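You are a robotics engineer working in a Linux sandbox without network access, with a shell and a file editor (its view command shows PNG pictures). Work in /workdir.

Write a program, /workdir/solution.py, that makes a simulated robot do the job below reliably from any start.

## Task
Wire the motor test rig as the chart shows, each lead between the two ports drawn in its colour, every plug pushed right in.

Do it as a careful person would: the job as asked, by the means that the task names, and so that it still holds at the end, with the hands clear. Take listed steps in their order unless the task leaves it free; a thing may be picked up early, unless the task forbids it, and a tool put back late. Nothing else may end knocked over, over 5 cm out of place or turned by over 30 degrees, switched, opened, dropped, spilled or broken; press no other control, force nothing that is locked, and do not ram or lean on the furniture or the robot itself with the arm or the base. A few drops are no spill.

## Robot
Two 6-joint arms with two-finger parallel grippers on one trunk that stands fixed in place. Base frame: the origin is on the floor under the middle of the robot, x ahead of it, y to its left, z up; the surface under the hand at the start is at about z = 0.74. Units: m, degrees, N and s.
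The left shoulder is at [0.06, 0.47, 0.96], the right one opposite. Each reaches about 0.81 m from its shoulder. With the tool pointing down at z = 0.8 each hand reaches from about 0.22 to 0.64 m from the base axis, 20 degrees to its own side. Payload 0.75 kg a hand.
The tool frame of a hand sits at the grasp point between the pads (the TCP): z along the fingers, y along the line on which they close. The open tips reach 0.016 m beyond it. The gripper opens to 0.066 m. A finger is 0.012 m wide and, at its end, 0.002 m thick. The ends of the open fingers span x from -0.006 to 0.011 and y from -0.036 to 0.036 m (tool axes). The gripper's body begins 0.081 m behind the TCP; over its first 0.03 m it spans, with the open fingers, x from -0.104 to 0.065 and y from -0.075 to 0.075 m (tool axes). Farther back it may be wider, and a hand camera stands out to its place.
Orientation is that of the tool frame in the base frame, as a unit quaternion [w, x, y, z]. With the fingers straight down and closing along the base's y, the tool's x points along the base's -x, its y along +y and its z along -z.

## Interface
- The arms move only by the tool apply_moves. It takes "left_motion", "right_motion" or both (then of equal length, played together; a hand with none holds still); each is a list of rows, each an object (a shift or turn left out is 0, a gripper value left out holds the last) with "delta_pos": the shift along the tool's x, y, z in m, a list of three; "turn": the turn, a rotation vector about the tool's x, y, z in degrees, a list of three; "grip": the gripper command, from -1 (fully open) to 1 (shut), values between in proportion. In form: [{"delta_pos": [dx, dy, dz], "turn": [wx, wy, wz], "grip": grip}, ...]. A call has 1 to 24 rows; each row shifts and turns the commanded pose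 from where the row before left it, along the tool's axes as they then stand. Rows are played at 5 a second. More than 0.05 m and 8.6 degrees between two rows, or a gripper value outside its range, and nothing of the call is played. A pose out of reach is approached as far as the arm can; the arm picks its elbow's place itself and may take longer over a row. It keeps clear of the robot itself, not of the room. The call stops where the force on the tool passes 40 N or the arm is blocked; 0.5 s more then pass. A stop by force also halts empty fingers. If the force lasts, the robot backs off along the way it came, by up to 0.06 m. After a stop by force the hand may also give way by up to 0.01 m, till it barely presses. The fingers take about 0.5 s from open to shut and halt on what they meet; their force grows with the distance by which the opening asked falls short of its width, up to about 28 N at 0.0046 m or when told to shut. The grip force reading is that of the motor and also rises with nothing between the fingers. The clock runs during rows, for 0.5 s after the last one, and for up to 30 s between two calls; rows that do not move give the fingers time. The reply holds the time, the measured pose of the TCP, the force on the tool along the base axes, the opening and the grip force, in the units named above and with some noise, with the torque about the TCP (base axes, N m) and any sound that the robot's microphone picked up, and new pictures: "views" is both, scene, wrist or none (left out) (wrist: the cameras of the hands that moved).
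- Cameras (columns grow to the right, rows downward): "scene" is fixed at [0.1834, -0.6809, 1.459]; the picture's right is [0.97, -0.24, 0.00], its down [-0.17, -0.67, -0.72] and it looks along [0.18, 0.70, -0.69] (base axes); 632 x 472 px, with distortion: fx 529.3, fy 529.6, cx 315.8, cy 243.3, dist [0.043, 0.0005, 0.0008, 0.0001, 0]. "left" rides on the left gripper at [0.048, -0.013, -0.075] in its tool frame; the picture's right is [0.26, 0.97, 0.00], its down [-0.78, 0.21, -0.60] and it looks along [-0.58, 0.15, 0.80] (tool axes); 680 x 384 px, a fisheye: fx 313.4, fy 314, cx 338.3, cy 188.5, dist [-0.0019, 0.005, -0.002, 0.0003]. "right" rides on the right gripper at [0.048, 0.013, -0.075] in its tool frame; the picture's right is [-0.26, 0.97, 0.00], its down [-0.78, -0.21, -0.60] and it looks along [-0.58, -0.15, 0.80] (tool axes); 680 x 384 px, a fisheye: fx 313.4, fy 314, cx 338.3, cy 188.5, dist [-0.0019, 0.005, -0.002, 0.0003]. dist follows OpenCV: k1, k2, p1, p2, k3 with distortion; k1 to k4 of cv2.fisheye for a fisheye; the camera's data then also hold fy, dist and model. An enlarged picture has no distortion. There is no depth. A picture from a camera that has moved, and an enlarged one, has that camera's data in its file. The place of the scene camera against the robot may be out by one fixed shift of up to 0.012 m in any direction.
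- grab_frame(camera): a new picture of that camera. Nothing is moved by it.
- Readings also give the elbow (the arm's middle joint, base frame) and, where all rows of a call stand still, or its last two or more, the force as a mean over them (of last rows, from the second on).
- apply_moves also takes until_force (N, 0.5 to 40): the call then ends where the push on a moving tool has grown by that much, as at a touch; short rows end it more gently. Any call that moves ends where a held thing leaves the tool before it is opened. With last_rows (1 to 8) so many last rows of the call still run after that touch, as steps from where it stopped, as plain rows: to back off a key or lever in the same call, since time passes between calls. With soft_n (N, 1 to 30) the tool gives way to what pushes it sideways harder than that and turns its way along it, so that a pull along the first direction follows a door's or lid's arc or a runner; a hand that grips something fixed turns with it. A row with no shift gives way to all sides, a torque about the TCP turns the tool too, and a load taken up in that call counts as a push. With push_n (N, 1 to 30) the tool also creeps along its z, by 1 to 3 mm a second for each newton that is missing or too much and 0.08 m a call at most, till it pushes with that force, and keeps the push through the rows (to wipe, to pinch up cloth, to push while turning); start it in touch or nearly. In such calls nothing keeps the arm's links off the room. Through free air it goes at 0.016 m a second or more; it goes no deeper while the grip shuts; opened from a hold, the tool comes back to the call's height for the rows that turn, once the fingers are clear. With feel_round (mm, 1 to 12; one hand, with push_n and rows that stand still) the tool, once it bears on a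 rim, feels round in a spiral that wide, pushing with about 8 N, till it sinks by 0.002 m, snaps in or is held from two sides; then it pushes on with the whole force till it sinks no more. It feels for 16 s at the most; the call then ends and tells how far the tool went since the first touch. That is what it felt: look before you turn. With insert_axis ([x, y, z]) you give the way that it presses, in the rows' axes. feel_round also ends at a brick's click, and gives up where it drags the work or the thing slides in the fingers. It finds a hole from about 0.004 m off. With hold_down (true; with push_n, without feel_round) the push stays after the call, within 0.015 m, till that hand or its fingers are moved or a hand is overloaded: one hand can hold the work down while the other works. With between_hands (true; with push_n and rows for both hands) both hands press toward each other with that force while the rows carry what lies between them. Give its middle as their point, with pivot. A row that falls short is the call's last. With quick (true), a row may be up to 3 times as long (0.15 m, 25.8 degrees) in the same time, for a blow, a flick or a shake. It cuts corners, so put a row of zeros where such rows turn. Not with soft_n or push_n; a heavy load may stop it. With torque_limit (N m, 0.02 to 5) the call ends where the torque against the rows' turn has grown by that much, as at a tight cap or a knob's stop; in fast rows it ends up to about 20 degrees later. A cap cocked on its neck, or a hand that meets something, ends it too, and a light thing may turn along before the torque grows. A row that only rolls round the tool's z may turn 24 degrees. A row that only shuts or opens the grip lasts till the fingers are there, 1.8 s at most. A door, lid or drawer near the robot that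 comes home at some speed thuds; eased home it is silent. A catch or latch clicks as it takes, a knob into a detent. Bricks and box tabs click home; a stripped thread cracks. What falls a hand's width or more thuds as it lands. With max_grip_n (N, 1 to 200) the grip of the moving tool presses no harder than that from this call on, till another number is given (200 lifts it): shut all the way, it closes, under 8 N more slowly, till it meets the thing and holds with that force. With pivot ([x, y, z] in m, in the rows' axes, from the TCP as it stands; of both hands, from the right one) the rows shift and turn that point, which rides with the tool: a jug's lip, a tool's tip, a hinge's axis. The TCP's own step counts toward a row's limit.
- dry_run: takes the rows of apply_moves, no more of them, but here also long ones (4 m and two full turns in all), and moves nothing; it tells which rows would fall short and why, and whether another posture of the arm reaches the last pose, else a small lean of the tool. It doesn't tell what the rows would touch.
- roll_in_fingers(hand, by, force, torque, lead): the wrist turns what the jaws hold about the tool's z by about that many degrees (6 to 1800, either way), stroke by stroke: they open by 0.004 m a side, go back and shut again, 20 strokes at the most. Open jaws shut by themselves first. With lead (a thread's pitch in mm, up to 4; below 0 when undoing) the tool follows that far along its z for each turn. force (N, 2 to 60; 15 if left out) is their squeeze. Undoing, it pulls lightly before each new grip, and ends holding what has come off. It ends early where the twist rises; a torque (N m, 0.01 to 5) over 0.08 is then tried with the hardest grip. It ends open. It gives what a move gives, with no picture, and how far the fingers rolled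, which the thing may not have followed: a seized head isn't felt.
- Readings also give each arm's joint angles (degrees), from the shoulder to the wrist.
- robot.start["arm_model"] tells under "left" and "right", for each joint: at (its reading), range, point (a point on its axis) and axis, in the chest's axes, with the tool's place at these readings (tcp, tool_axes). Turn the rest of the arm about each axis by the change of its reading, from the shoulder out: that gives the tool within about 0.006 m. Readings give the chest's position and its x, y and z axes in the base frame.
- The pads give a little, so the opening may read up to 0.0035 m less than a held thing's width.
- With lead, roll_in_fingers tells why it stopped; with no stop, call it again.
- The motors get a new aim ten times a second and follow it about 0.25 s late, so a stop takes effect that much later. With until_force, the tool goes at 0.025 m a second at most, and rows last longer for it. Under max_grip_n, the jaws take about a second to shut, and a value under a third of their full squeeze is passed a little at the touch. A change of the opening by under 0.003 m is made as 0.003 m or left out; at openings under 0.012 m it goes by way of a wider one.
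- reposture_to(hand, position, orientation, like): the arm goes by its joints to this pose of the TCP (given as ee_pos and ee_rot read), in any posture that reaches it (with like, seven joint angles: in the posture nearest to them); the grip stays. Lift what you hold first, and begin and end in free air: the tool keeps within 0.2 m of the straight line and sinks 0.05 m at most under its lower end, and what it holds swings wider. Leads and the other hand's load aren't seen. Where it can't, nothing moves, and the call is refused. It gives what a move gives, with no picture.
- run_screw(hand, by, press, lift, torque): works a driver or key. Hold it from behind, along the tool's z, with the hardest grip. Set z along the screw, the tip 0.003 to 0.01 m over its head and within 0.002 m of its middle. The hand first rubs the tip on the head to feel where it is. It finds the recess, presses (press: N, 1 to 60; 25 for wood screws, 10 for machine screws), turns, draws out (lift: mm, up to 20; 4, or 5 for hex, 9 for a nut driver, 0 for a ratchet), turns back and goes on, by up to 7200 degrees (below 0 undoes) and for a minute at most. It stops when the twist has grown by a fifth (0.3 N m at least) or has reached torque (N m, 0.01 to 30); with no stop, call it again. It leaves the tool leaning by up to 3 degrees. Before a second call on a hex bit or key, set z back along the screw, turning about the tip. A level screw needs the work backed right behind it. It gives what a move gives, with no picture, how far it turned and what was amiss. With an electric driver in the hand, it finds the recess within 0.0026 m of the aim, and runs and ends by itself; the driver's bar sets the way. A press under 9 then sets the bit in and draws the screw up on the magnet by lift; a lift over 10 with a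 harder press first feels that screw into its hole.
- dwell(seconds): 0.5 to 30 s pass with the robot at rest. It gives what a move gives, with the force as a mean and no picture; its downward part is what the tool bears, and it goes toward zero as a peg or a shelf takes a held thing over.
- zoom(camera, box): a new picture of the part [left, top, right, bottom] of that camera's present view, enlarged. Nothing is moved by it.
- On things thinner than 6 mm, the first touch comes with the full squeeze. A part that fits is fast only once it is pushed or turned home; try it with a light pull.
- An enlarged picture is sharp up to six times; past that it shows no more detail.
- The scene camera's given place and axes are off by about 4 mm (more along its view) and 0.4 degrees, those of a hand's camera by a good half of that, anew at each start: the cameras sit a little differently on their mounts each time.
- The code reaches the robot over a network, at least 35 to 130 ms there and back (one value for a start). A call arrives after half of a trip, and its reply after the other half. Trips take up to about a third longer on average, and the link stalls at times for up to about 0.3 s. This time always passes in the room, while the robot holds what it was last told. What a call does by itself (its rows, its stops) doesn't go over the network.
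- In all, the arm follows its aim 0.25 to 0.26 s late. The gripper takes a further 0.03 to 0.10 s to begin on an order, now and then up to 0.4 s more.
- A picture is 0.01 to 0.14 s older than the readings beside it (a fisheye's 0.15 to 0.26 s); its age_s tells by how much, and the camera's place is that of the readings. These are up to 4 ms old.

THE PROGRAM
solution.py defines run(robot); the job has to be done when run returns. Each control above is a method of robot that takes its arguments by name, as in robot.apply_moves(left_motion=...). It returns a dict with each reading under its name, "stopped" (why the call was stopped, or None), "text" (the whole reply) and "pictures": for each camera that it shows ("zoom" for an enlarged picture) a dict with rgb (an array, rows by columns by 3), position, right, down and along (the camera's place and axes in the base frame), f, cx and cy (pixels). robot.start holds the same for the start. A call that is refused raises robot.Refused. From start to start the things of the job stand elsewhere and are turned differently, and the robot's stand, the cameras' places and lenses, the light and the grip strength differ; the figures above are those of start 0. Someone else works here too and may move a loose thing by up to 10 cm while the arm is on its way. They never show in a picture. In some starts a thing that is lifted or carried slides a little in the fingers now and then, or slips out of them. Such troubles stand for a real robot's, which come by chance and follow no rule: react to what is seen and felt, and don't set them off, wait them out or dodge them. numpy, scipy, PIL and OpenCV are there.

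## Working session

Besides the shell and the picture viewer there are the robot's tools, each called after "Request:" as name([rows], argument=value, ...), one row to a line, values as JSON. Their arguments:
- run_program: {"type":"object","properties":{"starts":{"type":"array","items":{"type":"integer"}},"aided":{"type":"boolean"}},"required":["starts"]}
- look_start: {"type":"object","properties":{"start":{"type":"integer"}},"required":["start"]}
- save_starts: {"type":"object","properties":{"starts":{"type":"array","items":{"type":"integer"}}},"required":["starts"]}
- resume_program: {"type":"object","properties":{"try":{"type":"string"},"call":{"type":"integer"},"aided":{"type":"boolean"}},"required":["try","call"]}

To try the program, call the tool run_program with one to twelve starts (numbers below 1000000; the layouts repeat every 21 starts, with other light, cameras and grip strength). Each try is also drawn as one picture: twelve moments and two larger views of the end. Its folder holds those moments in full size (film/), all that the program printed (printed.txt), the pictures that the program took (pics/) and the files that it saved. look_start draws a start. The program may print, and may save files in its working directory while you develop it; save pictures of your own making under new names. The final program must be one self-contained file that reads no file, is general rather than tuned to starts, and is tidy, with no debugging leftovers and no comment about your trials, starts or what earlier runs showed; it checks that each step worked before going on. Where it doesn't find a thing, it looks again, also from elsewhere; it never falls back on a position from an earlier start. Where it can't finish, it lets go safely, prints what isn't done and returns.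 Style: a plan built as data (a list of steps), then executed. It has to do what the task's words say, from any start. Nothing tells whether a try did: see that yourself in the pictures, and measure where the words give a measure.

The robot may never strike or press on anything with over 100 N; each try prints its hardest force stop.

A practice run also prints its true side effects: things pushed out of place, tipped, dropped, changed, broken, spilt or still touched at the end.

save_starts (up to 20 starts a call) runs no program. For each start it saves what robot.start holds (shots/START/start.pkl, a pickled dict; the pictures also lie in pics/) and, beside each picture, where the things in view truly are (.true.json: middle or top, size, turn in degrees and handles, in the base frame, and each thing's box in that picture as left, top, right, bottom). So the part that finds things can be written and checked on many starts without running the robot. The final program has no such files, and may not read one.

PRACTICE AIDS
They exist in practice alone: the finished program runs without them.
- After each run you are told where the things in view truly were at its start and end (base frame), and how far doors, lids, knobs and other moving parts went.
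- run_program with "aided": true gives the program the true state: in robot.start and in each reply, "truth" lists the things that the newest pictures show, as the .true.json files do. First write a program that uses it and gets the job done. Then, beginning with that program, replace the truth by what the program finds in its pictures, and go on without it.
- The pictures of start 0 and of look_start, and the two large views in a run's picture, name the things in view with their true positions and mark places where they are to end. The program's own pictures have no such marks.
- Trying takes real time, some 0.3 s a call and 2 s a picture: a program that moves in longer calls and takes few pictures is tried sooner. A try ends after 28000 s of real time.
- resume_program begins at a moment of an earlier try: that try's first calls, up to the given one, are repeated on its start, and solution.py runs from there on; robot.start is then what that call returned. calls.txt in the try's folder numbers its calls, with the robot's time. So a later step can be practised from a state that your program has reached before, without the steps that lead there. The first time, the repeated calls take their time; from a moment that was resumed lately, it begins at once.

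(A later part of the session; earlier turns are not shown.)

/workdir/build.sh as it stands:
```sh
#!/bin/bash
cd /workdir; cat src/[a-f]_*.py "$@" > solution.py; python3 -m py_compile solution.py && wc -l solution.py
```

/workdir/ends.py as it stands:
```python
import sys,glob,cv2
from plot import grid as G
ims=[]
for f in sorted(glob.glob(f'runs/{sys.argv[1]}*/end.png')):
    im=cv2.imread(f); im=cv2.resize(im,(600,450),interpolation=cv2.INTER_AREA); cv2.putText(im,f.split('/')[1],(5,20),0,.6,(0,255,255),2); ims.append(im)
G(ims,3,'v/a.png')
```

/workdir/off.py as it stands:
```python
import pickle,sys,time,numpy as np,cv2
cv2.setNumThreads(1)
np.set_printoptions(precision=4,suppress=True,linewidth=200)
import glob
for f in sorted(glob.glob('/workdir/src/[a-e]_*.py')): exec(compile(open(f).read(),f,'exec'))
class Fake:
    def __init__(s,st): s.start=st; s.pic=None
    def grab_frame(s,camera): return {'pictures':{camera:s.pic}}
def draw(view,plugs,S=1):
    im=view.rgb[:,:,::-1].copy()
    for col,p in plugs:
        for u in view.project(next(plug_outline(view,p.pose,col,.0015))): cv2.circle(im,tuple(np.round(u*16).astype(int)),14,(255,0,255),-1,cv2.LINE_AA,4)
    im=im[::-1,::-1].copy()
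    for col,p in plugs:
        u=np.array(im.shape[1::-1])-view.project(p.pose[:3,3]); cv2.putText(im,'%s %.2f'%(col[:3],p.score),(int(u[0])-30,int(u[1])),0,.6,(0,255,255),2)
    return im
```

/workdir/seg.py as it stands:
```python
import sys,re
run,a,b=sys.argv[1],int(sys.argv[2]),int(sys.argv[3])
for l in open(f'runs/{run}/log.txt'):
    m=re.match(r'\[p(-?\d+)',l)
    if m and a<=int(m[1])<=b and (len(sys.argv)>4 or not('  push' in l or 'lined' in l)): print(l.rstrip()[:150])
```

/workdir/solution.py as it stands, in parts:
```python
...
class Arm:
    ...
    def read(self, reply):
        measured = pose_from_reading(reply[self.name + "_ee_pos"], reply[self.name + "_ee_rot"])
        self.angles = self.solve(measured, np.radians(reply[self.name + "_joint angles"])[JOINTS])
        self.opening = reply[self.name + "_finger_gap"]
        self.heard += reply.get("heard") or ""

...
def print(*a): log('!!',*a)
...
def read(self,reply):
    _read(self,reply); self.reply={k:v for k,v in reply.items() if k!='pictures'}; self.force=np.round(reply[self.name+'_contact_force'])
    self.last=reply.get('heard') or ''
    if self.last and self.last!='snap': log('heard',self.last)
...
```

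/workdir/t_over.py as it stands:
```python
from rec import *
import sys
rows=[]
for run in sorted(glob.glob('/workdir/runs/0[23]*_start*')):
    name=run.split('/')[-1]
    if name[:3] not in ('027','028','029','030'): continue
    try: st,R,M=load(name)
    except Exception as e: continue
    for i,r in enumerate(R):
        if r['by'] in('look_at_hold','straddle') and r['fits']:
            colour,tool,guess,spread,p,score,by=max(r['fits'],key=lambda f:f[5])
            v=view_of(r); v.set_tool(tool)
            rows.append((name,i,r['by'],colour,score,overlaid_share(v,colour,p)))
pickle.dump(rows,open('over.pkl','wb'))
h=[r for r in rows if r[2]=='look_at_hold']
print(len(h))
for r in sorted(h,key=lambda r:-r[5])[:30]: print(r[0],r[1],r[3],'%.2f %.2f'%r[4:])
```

```bash
cd /workdir && python3 summ.py 031 600; python3 ends.py 031; sed -i "s/('027','028','029','030')/('031',)/" t_over.py; python3 t_over.py | head -14
```

```text
031_start147 end 783.1 s, 160 pics, 477 calls seated 12
   bla: *13x2 | whi: *13 s4 *13 | gre: *13x2 | yel: P@78 *13 s4 bad@98 *13 | red: *13x2 | blu: *13x2 | gre: !! All leads are wired as the chart shows.@160
031_start148 end 805.6 s, 160 pics, 488 calls seated 12
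   bla: *13x2 | whi: *13x2 | gre: *13 M@68 *13 | yel: *13 F40@99 s3 *13 | red: *13x2 | blu: *13x2 | gre: !! All leads are wired as the chart shows.@160
031_start149 end 908.6 s, 180 pics, 547 calls seated 12
   bla: *13 *16 | whi: s1 *13 AFRESH@58 pop@61 *13 M@68 *13 | gre: *13x2 | yel: P@100 OVER@103 P@104 s1 cl12.3@107 P@108 s4 *13 s1 *16 | red: *16 *13 | blu: *13x2 | gre: !! All leads are wired as the chart shows.@180
031_start150 end 1028.0 s, 196 pics, 599 calls seated 12
   bla: *16x2 | whi: P@41 *13 EDGE0.82@62 *16 | gre: *13x2 | yel: *13 M@95 OVER@98 AFRESH@99 pop@102 *13 AFRESH@116 pop@119 *13 M@131 EDGE0.87@142 *13 | red: *16x2 | blu: *13x2 | gre: !! All leads are wired as the chart shows.@196
031_start151 end 981.9 s, 174 pics, 537 calls seated 12
   bla: *16x2 | whi: *13 AFRESH@57 pop@60 *13 M@65 *13 | gre: *13x2 | yel: P@99 *13x2 | red: *16 *13 | blu: *16 s1 *16 | gre: !! All leads are wired as the chart shows.@174
031_start152 end 856.5 s, 158 pics, 482 calls seated 12
   bla: *13 *16 | whi: P@40 *13 s4 *13 | gre: *13x2 | yel: *13 M@94 *13 | red: *13x2 | blu: *13 s3 *13 | gre: !! All leads are wired as the chart shows.@158
031_start153 end 790.8 s, 164 pics, 489 calls seated 12
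   yel: P@21 *13x2 | bla: *13 *16 | red: *13 *16 | whi: *13 M@93 *13 | gre: *13 s5 bad@124 *13 | blu: *13 *16 | gre: !! All leads are wired as the chart shows.@164
031_start154 end 819.3 s, 159 pics, 489 calls seated 12
   bla: *16 *13 | whi: P@40 EDGE0.84@52 *13x2 | gre: *16 *13 | yel: cl12.3@88 *13 s4 *13 | red: *13x2 | blu: *16 *13 | gre: !! All leads are wired as the chart shows.@159
031_start155 end 880.6 s, 171 pics, 524 calls seated 12
   bla: *13x2 | whi: P@40 *13x2 | gre: *13x2 | yel: bad@87x3 *13 s2 *13 | red: *13x2 | blu: *16 *13 | gre: !! All leads are wired as the chart shows.@171
031_start156 end 763.3 s, 157 pics, 470 calls seated 12
   bla: *13x2 | whi: P@39 *13 M@55 s1 s5 *13 | gre: *13x2 | yel: *16x2 | red: *13x2 | blu: *13 *16 | gre: !! All leads are wired as the chart shows.@157
031_start157 end 845.7 s, 162 pics, 498 calls seated 12
   gre: *13x2 | yel: *13 s1 *16 | bla: *13 *16 | red: *13x2 | whi: *13 OVER@112 AFRESH@118 pop@121 *13x2 | blu: *16 *13 | gre: !! All leads are wired as the chart shows.@162
031_start161 end 960.5 s, 178 pics, 551 calls seated 12
   bla: *13x2 | whi: P@41 *16 s2 *13 | gre: thud@72 SLIP@72 *13x2 | yel: *13x2 | red: *16 *19 AGAIN@128 | blu: *13 AFRESH@150 pop@153 *13x2 | gre: !! All leads are wired as the chart shows.@178
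337
031_start161 62 white 0.76 0.63
031_start151 74 white 0.81 0.55
031_start151 75 white 0.81 0.54
031_start161 61 white 0.83 0.51
031_start150 61 white 0.83 0.49
031_start150 60 white 0.84 0.47
031_start150 62 white 0.82 0.45
031_start156 65 white 0.85 0.40
031_start157 131 white 0.80 0.36
031_start156 64 white 0.62 0.30
031_start149 112 yellow 0.68 0.29
031_start154 62 white 0.78 0.28
031_start155 60 white 0.85 0.24
```

View /workdir/v/a.png

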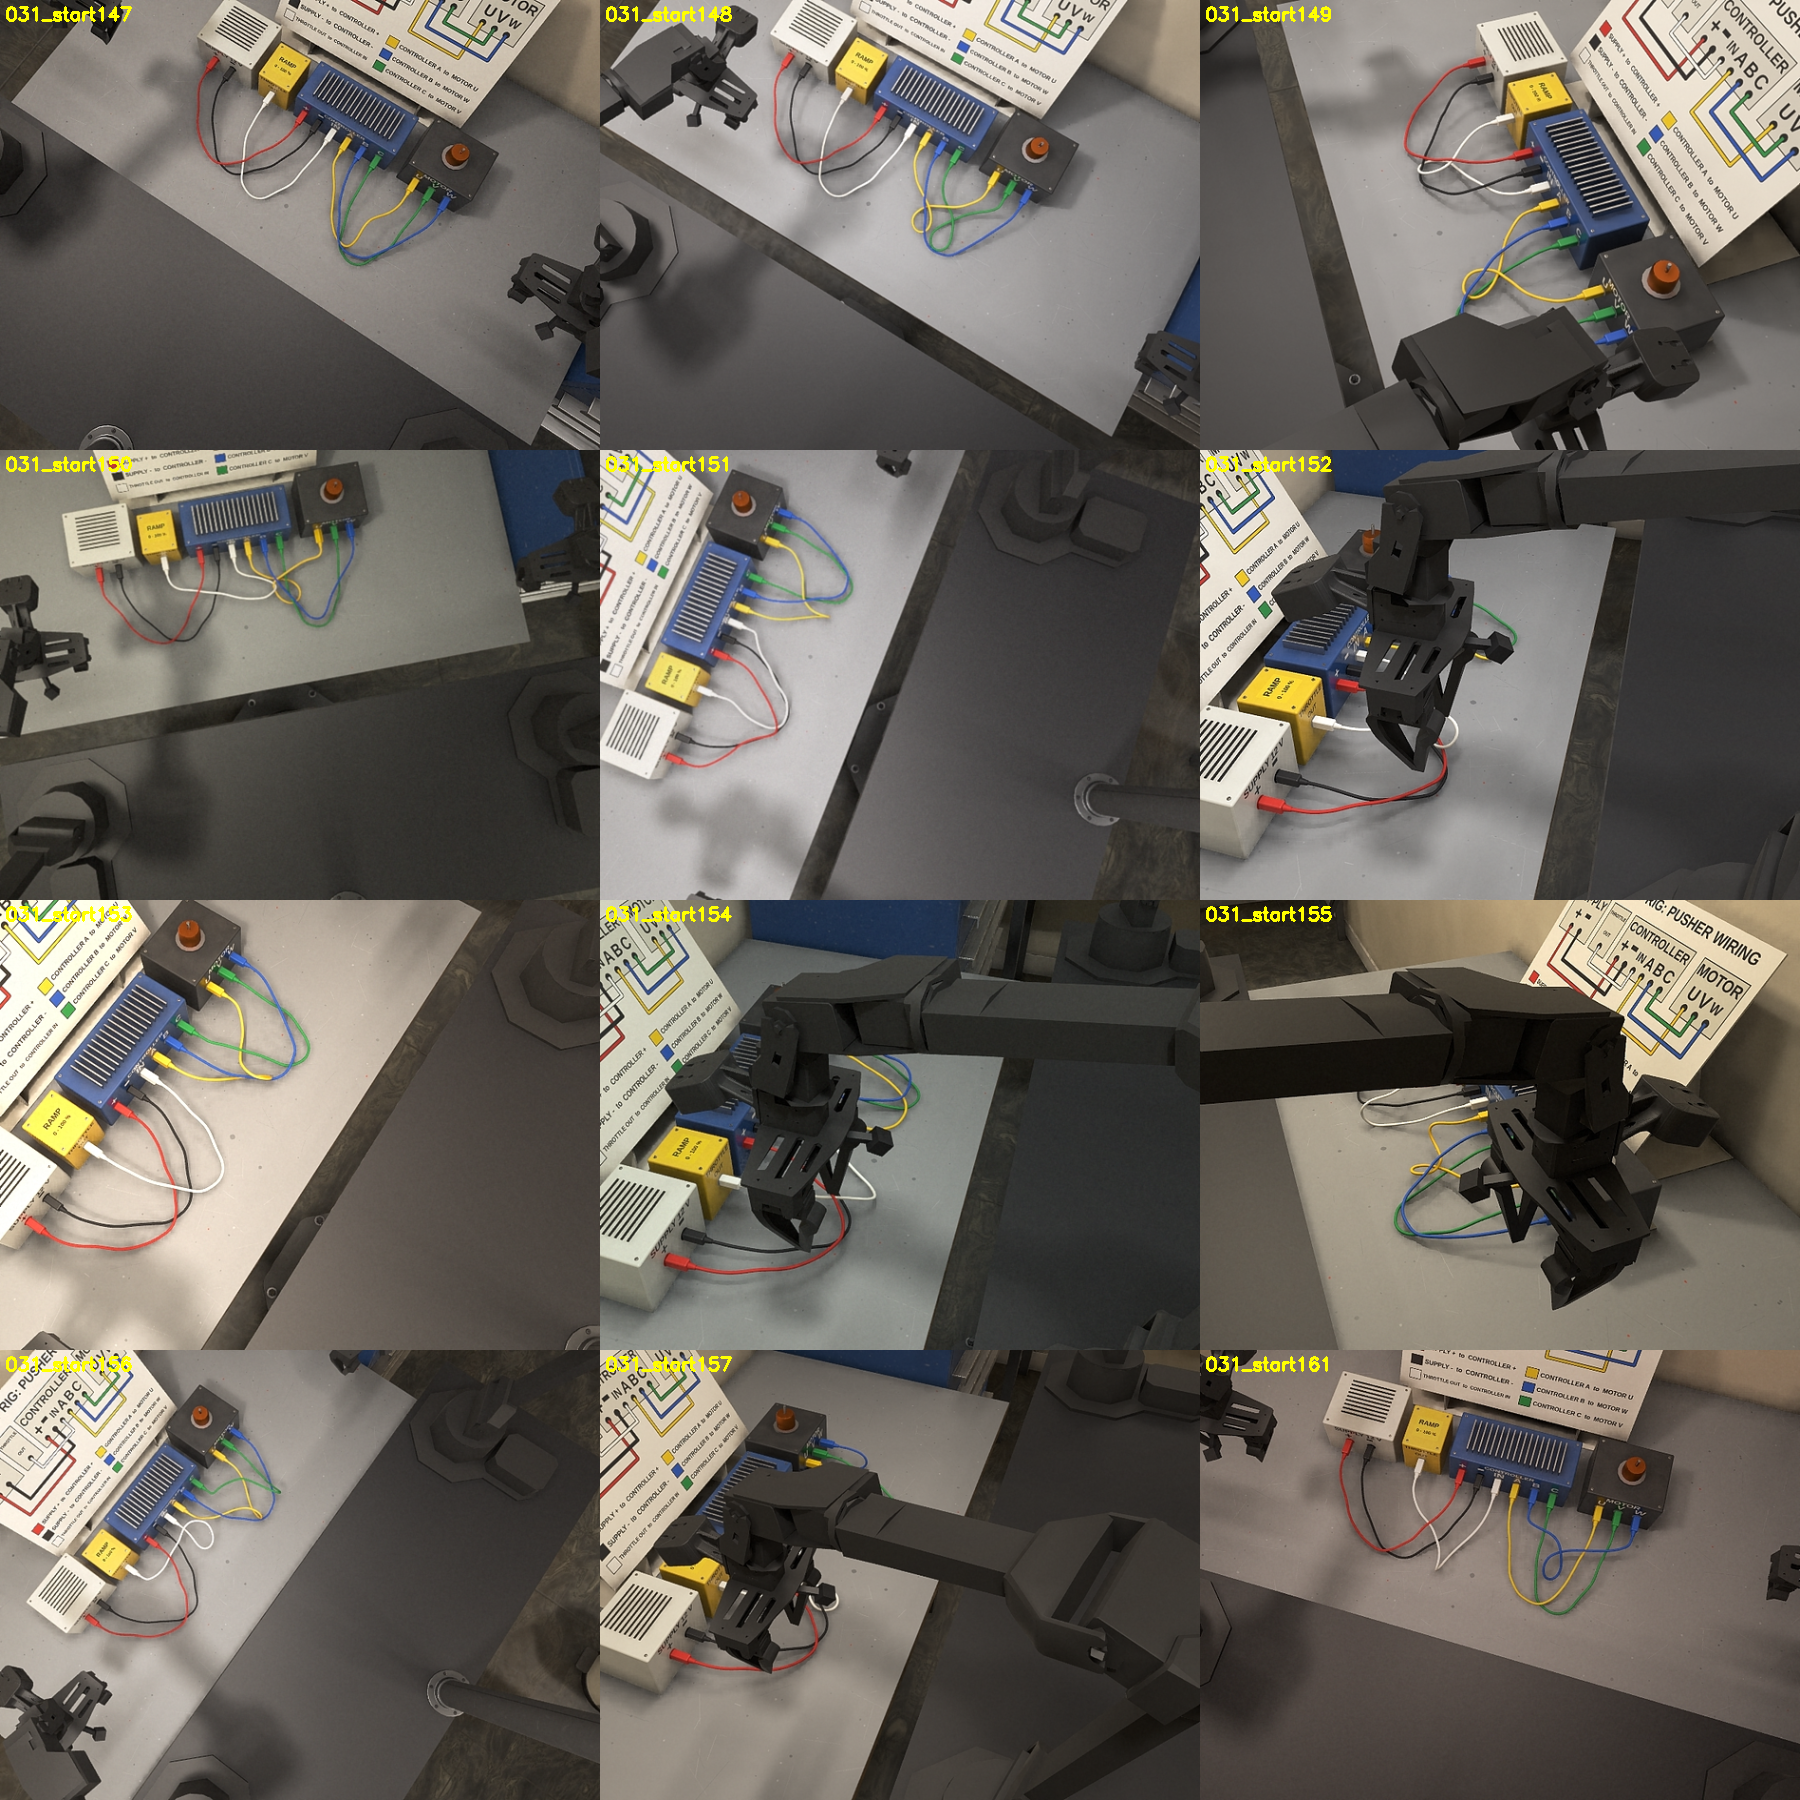

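```bash
cd /workdir && cp -r src src_031 && python3 seg.py 031_start148 93 103 v | cut -c1-230; python3 rec.py 031_start148 4 0.45 96:103 n; ./build.sh; wc -l solution.py; python3 -m pyflakes solution.py 2>&1 | head; awk 'length>120{print FILENAME": "FNR": "length}' solution.py; python3 - <<'E'
import ast,re,collections
src=open('/workdir/solution.py').read(); t=ast.parse(src)
names=collections.Counter(re.findall(r'[A-Za-z_]\w*',src))
for n in ast.walk(t):
    if isinstance(n,(ast.FunctionDef,ast.ClassDef)) and names[n.name]<2: print('unused',n.name)
    if isinstance(n,ast.Name) and isinstance(n.ctx,ast.Store) and names[n.id]<2: print('unused',n.id)
    if isinstance(n,ast.Attribute) and isinstance(n.ctx,ast.Store) and names[n.attr]<2: print('unused attr',n.attr)
    if isinstance(n,(ast.Import,ast.ImportFrom)):
        for a in n.names:
            if names[(a.asname or a.name)]<2: print('unused import',a.name)
E
grep -n "open(\|imwrite\|pickle\|truth\|print(" solution.py
```

```text
[p95 c280]  lined tip [-3.1 -1.1 -0.3] rot [-0.  -0.2 -0.2] F [ 7. -6. -3.]  [ 3.5  0.2 14.4] [ 0.1 17.4  0.2] 0.82 [6]
[p95 c281]   push 3 tip [ 0.9 -3.8 -0.9] rot [0.1 0.9 0. ] F [-23.  13.   4.]
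[p95 c282]   push 6 tip [ 2.3  0.2 -0.3] rot [ 0.   0.3 -0.1] F [-7.  2.  1.]
[p95 c283]   push 9 tip [5.1 0.8 0.5] rot [-0.  -0.2 -0.4] F [-12.   5.  -4.]
[p95 c284]   push 13 tip [16.5  0.2 -0.6] rot [-0.2 -0.1  0.1] F [  2. -13.  -2.] snap
[p95 c285]   push 18 tip [16.8  0.3 -0.8] rot [-0.5 -0.1  0.2] F [ -2. -13.  -2.]
[p95 c286]   push 0 tip [16.5  0.3 -0.7] rot [-0.5  0.   0.2] F [-2.  0. -7.]
[p96 c289]  inspect [0.1 0.1 0. ] 0.71 port 6 [7, 6]
[p97 c292] found [345.5 -13.1 744.1] -117;
[p97 c292] pick left 30 0 1.3 [345.5 -13.1 744.1] -117
[p99 c300] !! yellow lead: the left arm was stopped: stopped in row 1 (left hand): the force on the tool passed its limit at 40 N (the readings are fr
[p100 c308] found [347.3 -11.4 744.5] -119;
[p100 c308] pick left 30 0 1.3 [347.3 -11.4 744.5] -119
[p101 c311]  style 3
1886 solution.py
1886 solution.py
python3.13: No module named pyflakes
unused run
1843:                print(f"{colour} lead: {setback}")
1868:            print(f"{action.__name__}: {setback}")
1886:    print(f"Not done: the leads {', '.join(undone)}." if undone else "All leads are wired as the chart shows.")
```

View /workdir/v/a.png

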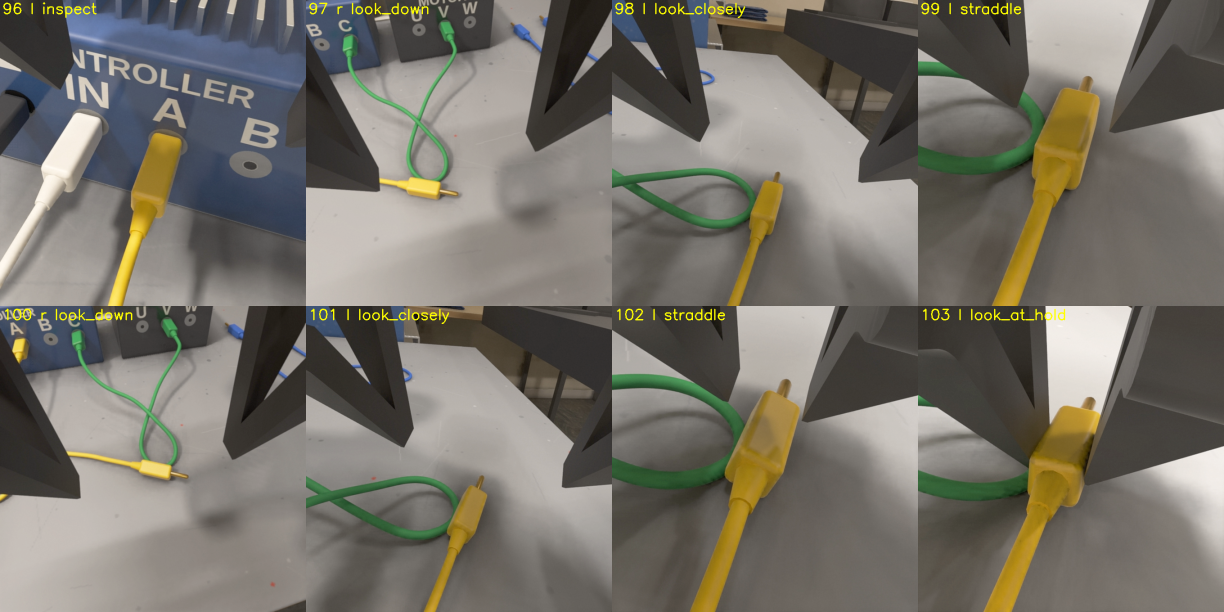

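```bash
cd /workdir && sed -n 1,182p solution.py; grep -n -i "#.*\(start\|trial\|run \|earlier\|found that\|tuned\|debug\)" solution.py
```

```text
"""Wire the motor test rig as its chart shows.

The hand cameras do all the seeing. The rings round the ports serve as landmarks, from
which the rig's place and the arms' joint errors are estimated together. Each plug is
found by its colour and outline, gripped by its body, measured in the fingers, lined up
with its port by sight and pushed until it snaps in; then it is looked at from above. A
lead is hoisted clear of the others before its first plug goes in, so that it comes to
lie on top of them.

Lengths are in m and forces in N. Joint angles and rotation vectors are in radians, other
angles in degrees. A pose is a 4 x 4 matrix.
"""
import itertools
from collections import Counter
from dataclasses import dataclass, replace

import cv2
import numpy as np

X, Y, Z = np.eye(3)
TABLE = 0.74
COLOURS = ("red", "black", "white", "yellow", "green", "blue")

# The ports from left to right: name, distance to the right of the controller's middle,
# colour of the box.
PORTS = (
    ("SUPPLY +", -0.293, "white"), ("SUPPLY -", -0.253, "white"), ("THROTTLE OUT", -0.158, "yellow"),
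    ("CONTROLLER +", -0.0825, "blue"), ("CONTROLLER -", -0.0495, "blue"), ("CONTROLLER IN", -0.0165, "blue"),
    ("CONTROLLER A", 0.0165, "blue"), ("CONTROLLER B", 0.0495, "blue"), ("CONTROLLER C", 0.0825, "blue"),
    ("MOTOR U", 0.165, "dark"), ("MOTOR V", 0.198, "dark"), ("MOTOR W", 0.231, "dark"),
)
PORT_ACROSS = np.array([port[1] for port in PORTS])
PORT_HEIGHT = TABLE + 0.045
RING_RADIUS = 0.008

# A plug's frame sits in the middle of its body, with x along the pin.
BODY_HALF_LENGTH = 0.014
BODY_HALF_WIDTH = 0.006
BODY_ROUNDING = 0.002
SLEEVE_LENGTH = 0.010

# Outline of a fingertip (tool frame, from the inner face of the +y finger): up the front
# edge, across the end, and up the outer rear edge.
FINGER_EDGES = np.array([
    [[-0.0161, 0.004, -0.024], [-0.0017, 0.0, 0.0158]],
    [[-0.0017, 0.0, 0.0158], [0.008, 0.0, 0.016]],
    [[0.008, 0.002, 0.016], [0.013, 0.013, -0.009]],
])
# Sections through a finger: z, x of its front and of its back, thickness.
FINGER_SECTIONS = np.array([(-0.05, -0.026, 0.025, 0.032), (-0.02, -0.015, 0.015, 0.018),
                            (0.0, -0.008, 0.011, 0.009), (0.016, -0.002, 0.008, 0.002)])
FULL_OPENING = 0.066


class Setback(Exception):
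    """A step did not work; it may be tried again."""


class Snag(Setback):
    """The hand, or the lead that it holds, may be caught on something."""


# ---------------------------------------------------------------- geometry

def unit(v):
    return v / np.linalg.norm(v, axis=-1, keepdims=True)


def ramp(x, zero, one):
    return np.clip((x - zero) / (one - zero), 0, 1)


def rotation(vector):
    return cv2.Rodrigues(np.asarray(vector, float))[0]


def rotation_vector(matrix):
    axis = 0.5 * np.array([matrix[2, 1] - matrix[1, 2], matrix[0, 2] - matrix[2, 0], matrix[1, 0] - matrix[0, 1]])
    sine, cosine = np.linalg.norm(axis), (np.trace(matrix) - 1) / 2
    if cosine < -0.99:
        return cv2.Rodrigues(np.ascontiguousarray(matrix))[0].ravel()
    return axis * np.arctan2(sine, cosine) / max(sine, 1e-15)


def about(axis, degrees):
    return rotation(axis * np.radians(degrees))


def pose(position=(0, 0, 0), axes=np.eye(3)):
    result = np.eye(4)
    result[:3, :3], result[:3, 3] = axes, position
    return result


def pose_from_reading(position, quaternion):
    sine = np.linalg.norm(quaternion[1:])
    angle = 2 * np.arctan2(sine, quaternion[0])
    return pose(position, rotation(np.array(quaternion[1:]) * angle / max(sine, 1e-15)))


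def quaternion_of(frame):
    turn = rotation_vector(frame[:3, :3])
    angle = np.linalg.norm(turn)
    return [float(np.cos(angle / 2)), *(turn * np.sin(angle / 2) / max(angle, 1e-15)).tolist()]


def inverse(frame):
    return pose(-frame[:3, :3].T @ frame[:3, 3], frame[:3, :3].T)


def placed(frame, points):
    return np.asarray(points) @ frame[:3, :3].T + frame[:3, 3]


def shifted(frame, shift):
    return pose(frame[:3, 3] + shift, frame[:3, :3])


def difference(target, frame):
    """Shift and turn (base axes) that take a frame to the target."""
    return np.r_[target[:3, 3] - frame[:3, 3], rotation_vector(target[:3, :3] @ frame[:3, :3].T)]


def nudged(frame, step):
    return pose(frame[:3, 3] + step[:3], rotation(step[3:]) @ frame[:3, :3])


def distance(a, b):
    return np.linalg.norm(a[:3, 3] - b[:3, 3])


def leaning(pitch):
    """Tool axes with the fingers down, leaning towards +x by so many degrees."""
    return about(Y, -pitch) @ np.diag([-1.0, 1.0, -1.0])


def grid(first, second, reach_first, reach_second, step):
    a, b = np.meshgrid(np.arange(-reach_first, reach_first + 1e-9, step),
                       np.arange(-reach_second, reach_second + 1e-9, step))
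    return a.reshape(-1, 1) * first + b.reshape(-1, 1) * second


def outline(eye, corners, radius, step):
    """Silhouette of a rounded convex solid: points on it and their outward normals."""
    ahead = unit(corners.mean(0) - eye)
    side = unit(np.cross(ahead, [0.3, 0.5, 0.1]))
    flat = (corners - eye) @ np.c_[side, np.cross(ahead, side)] / ((corners - eye) @ ahead)[:, None]
    hull = corners[cv2.convexHull(flat.astype(np.float32) * 1000, returnPoints=False)[:, 0]]
    following = np.roll(hull, -1, 0)
    sight = unit(hull - eye)
    normals = unit(np.cross(following - eye, hull - eye))
    before = np.roll(normals, 1, 0)
    round_corner = np.cross(sight, before)
    lengths = np.linalg.norm(np.cross(following - hull, sight), axis=1)
    bends = np.arccos(np.clip((normals * before).sum(1), -1, 1))
    points, outward = [], []
    for i in range(len(hull)):
        count = round(lengths[i] / step)
        t = (np.arange(count)[:, None] + 0.5) / max(count, 1)
        points.append(hull[i] + t * (following[i] - hull[i]))
        outward.append(np.tile(normals[i], (count, 1)))
        count = round(1.5 * bends[i] * radius / step)
        t = (np.arange(count)[:, None] + 0.5) / max(count, 1) * bends[i]
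        points.append(np.tile(hull[i], (count, 1)))
        outward.append(before[i] * np.cos(t) + round_corner[i] * np.sin(t))
    outward = np.concatenate(outward)
    return np.concatenate(points) + outward * radius, outward


def robust_solution(rows, offsets, weights, scale, prior, prior_offset):
    """Least squares that gives little weight to offsets more than `scale` off the fit."""
    solution = np.zeros(rows.shape[1])
    for widen in (4, 2, 1, 1, 1, 1):
        kept = weights / (1 + ((offsets - rows @ solution) / (scale * widen)) ** 2) ** 2
        information = rows.T @ (rows * kept[:, None])
        solution = np.linalg.solve(information + prior, rows.T @ (kept * offsets) + prior @ prior_offset)
    return solution, information


# ---------------------------------------------------------------- pictures

class View:
```

```bash
cd /workdir && sed -n 200,320p src/c_arm.py; cat src/d_chart.py
```

```text
        except self.robot.Refused:
            return
        self.read(reply)
        self.command, self.adrift = here, bool(reply["stopped"])

    def grip(self, opening):
        self.play([], opening=opening, rest=2)

    def look(self, point=None, half_width=None):
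        """A picture of this hand's camera: the whole one, or enlarged about a point."""
        if point is None:
            picture = self.robot.grab_frame(camera=self.name)["pictures"][self.name]
        else:
            self.finder.mount = self.mount
            self.finder.set_tool(self.tool)
            size = np.array(self.finder.rgb.shape[1::-1])
            half = min(half_width / self.finder.pixel_size(point), size[1] / 2)
            middle = np.clip(self.finder.project(point), half, size - half)
            box = np.r_[middle - half, middle + half].round().astype(int).tolist()
            picture = self.robot.zoom(camera=self.name, box=box)["pictures"]["zoom"]
        self.angles = self.solve(self.camera_pose(picture) @ inverse(self.given_mount), self.angles)
        return View(picture, self.tool, self.mount, self.opening)


# ---------------------------------------------------------------- the rig as a landmark

class Rig:
    """Kalman filter over the rig's place (x, y, heading) and both arms' errors."""

    def __init__(self, arms):
        self.state = np.r_[0.5, 0.05, 0.0, np.zeros(18)]
        self.covariance = np.diag(np.r_[0.2, 0.3, 0.15, np.tile(np.r_[JOINT_ERROR, [0.0015] * 3], 2)] ** 2)
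        self.share = {arm: slice(3 + 9 * i, 12 + 9 * i) for i, arm in enumerate(arms)}

    @property
    def frame(self):
        """At table height under the controller's middle, with x into the panels."""
        return pose([*self.state[:2], TABLE], rotation(Z * self.state[2]))

    def port(self, index):
        return self.frame @ pose([0, -PORT_ACROSS[index], PORT_HEIGHT - TABLE])

    def ring_rows(self, arm, index):
        """How a port's place, as the arm sees it, changes with the state and the joints' slack."""
        tool, jacobian = arm.forward(arm.angles + arm.error[:6] + arm.slack)
        place = self.port(index)[:3, 3]
        by_joint = -jacobian[:3] - np.cross(jacobian[3:].T, place - tool[:3, 3]).T
        rows = np.zeros((3, len(self.state) + 6))
        rows[:, :3] = np.c_[X, Y, np.cross(Z, place - self.frame[:3, 3])]
        rows[:, self.share[arm]] = np.c_[by_joint, -tool[:3, :3]]
        rows[:, -6:] = by_joint
        return rows

    def covariance_with_slack(self):
        covariance = np.diag(np.r_[0 * self.state, JOINT_SLACK ** 2])
        covariance[:-6, :-6] = self.covariance
        return covariance

    def observe(self, arm, view, ports=range(len(PORTS)), solids=()):
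        """Measure the rings in a new picture and learn from them; returns the ports seen."""
        covariance = self.covariance_with_slack()
        rows = {index: self.ring_rows(arm, index) for index in ports}
        doubt = {index: np.sqrt(np.diag(row @ covariance @ row.T)[1:].max()) for index, row in rows.items()}
        places = [self.port(index)[:3, 3] for index in range(len(PORTS))]
        if min(doubt.values(), default=0) > 0.004:
            places = find_port_row(view, np.array(places), 0.005 + 3 * np.array(list(doubt.values())).max())
            if places is None:
                return []
            doubt = dict.fromkeys(ports, 0.001)
        rings = {}
        for index in ports:
            if doubt[index] < 0.005 and view.shows(places[index], -0.03):
                ring = measure_ring(view, places[index], self.frame[:3, :3], 0.002 + 2 * doubt[index], solids)
                if ring:
                    to_tool = inverse(view.tool)
                    rings[index] = placed(to_tool, ring[0]), to_tool[:3, :3] @ ring[1] @ view.tool[:3, :3]
        while rings:
            worst = self.learn(arm, rings)
            if worst is None:
                break
            del rings[worst]
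        view.set_tool(arm.tool)
        return list(rings)

    def learn(self, arm, rings):
        """Update the filter, unless a ring does not fit: then only say which it is."""
        before, slack = np.r_[self.state, np.zeros(6)], arm.slack
        prior = np.linalg.inv(self.covariance_with_slack())
        estimate = before
        for _ in range(5):
            self.adopt(arm, estimate)
            information, pull, misfit = prior.copy(), prior @ (before - estimate), {}
            tool = arm.tool
            for index, (centre, covariance) in rings.items():
                rows = self.ring_rows(arm, index)
                weight = np.linalg.inv(tool[:3, :3] @ covariance @ tool[:3, :3].T)
                miss = placed(tool, centre) - self.port(index)[:3, 3]
                information += rows.T @ weight @ rows
                pull += rows.T @ weight @ miss
                misfit[index] = miss @ weight @ miss
            estimate = estimate + np.linalg.solve(information, pull)
        worst = max(misfit, key=misfit.get)
        if misfit[worst] > 25 or (estimate - before) @ prior @ (estimate - before) > 60:
            self.adopt(arm, np.r_[before[:-6], slack])
            return worst
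        self.adopt(arm, estimate)
        self.covariance = np.linalg.inv(information)[:-6, :-6]
        return None

    def adopt(self, arm, estimate):
        self.state, arm.slack = estimate[:-6], estimate[-6:]
        for each, share in self.share.items():
            each.error = self.state[share]


# ---------------------------------------------------------------- the chart

CHART = pose([0.2, 0.025, 0.2], about(Y, 25))  # roughly, in the rig's frame, with x into the board
INKS = {"red": (0.9, 0.33, 0.3), "black": (0.27, 0.27, 0.28), "white": (0.92, 0.92, 0.92),
        "yellow": (0.97, 0.83, 0.3), "green": (0.3, 0.62, 0.38), "blue": (0.33, 0.47, 0.78)}


def wiring_on_chart(view, board):
    """The two ports of each colour, or None.

    The chart has a row of dots, one for each port from left to right, and from each a
    line in its lead's colour runs down. The board is sampled at a millimetre a pixel.
    """
    width, height = 521, 301
    points = placed(board, grid(-Y, -Z, (width - 1) / 2000, (height - 1) / 2000, 0.001)).reshape(height, width, 3)
    flat = view.sample(points, view.smooth)
    paper = cv2.blur(cv2.dilate(flat, np.ones((21, 21))), (21, 21))
    ink = flat / (paper + 1)
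    light = cv2.GaussianBlur(ink.max(-1), (0, 0), 1.2)
    around = np.minimum.reduce([np.roll(light, 9, 1), np.roll(light, -9, 1), np.roll(light, 7, 0)])
    dots = cv2.GaussianBlur(around - light, (0, 0), 1.2)
    below = cv2.blur(np.roll(ink, -12, 0), (3, 5))
    names = np.linalg.norm(below[:, :, None] - np.array(list(INKS.values())), axis=-1).argmin(-1)
    columns, votes = np.arange(width), Counter()
    for level, slope in itertools.product(range(30, height - 30), np.arange(-0.1, 0.101, 0.005)):
        rows = (level + slope * (columns - width // 2)).round().astype(int)
        profile = dots[rows, columns]
        peaks = np.flatnonzero((profile > 0.2) & (profile == cv2.dilate(profile, np.ones((21, 1))).ravel()))
        lines = names[rows[peaks], peaks]
        if (np.bincount(lines, minlength=len(INKS)) == 2).all():
            votes[tuple(lines)] += 1
    if not votes or max(votes.values()) < max(4, 0.8 * sum(votes.values())):
        return None
    lines = np.array(max(votes, key=votes.get))
    return {colour: tuple(np.flatnonzero(lines == i).tolist()) for i, colour in enumerate(INKS)}
```

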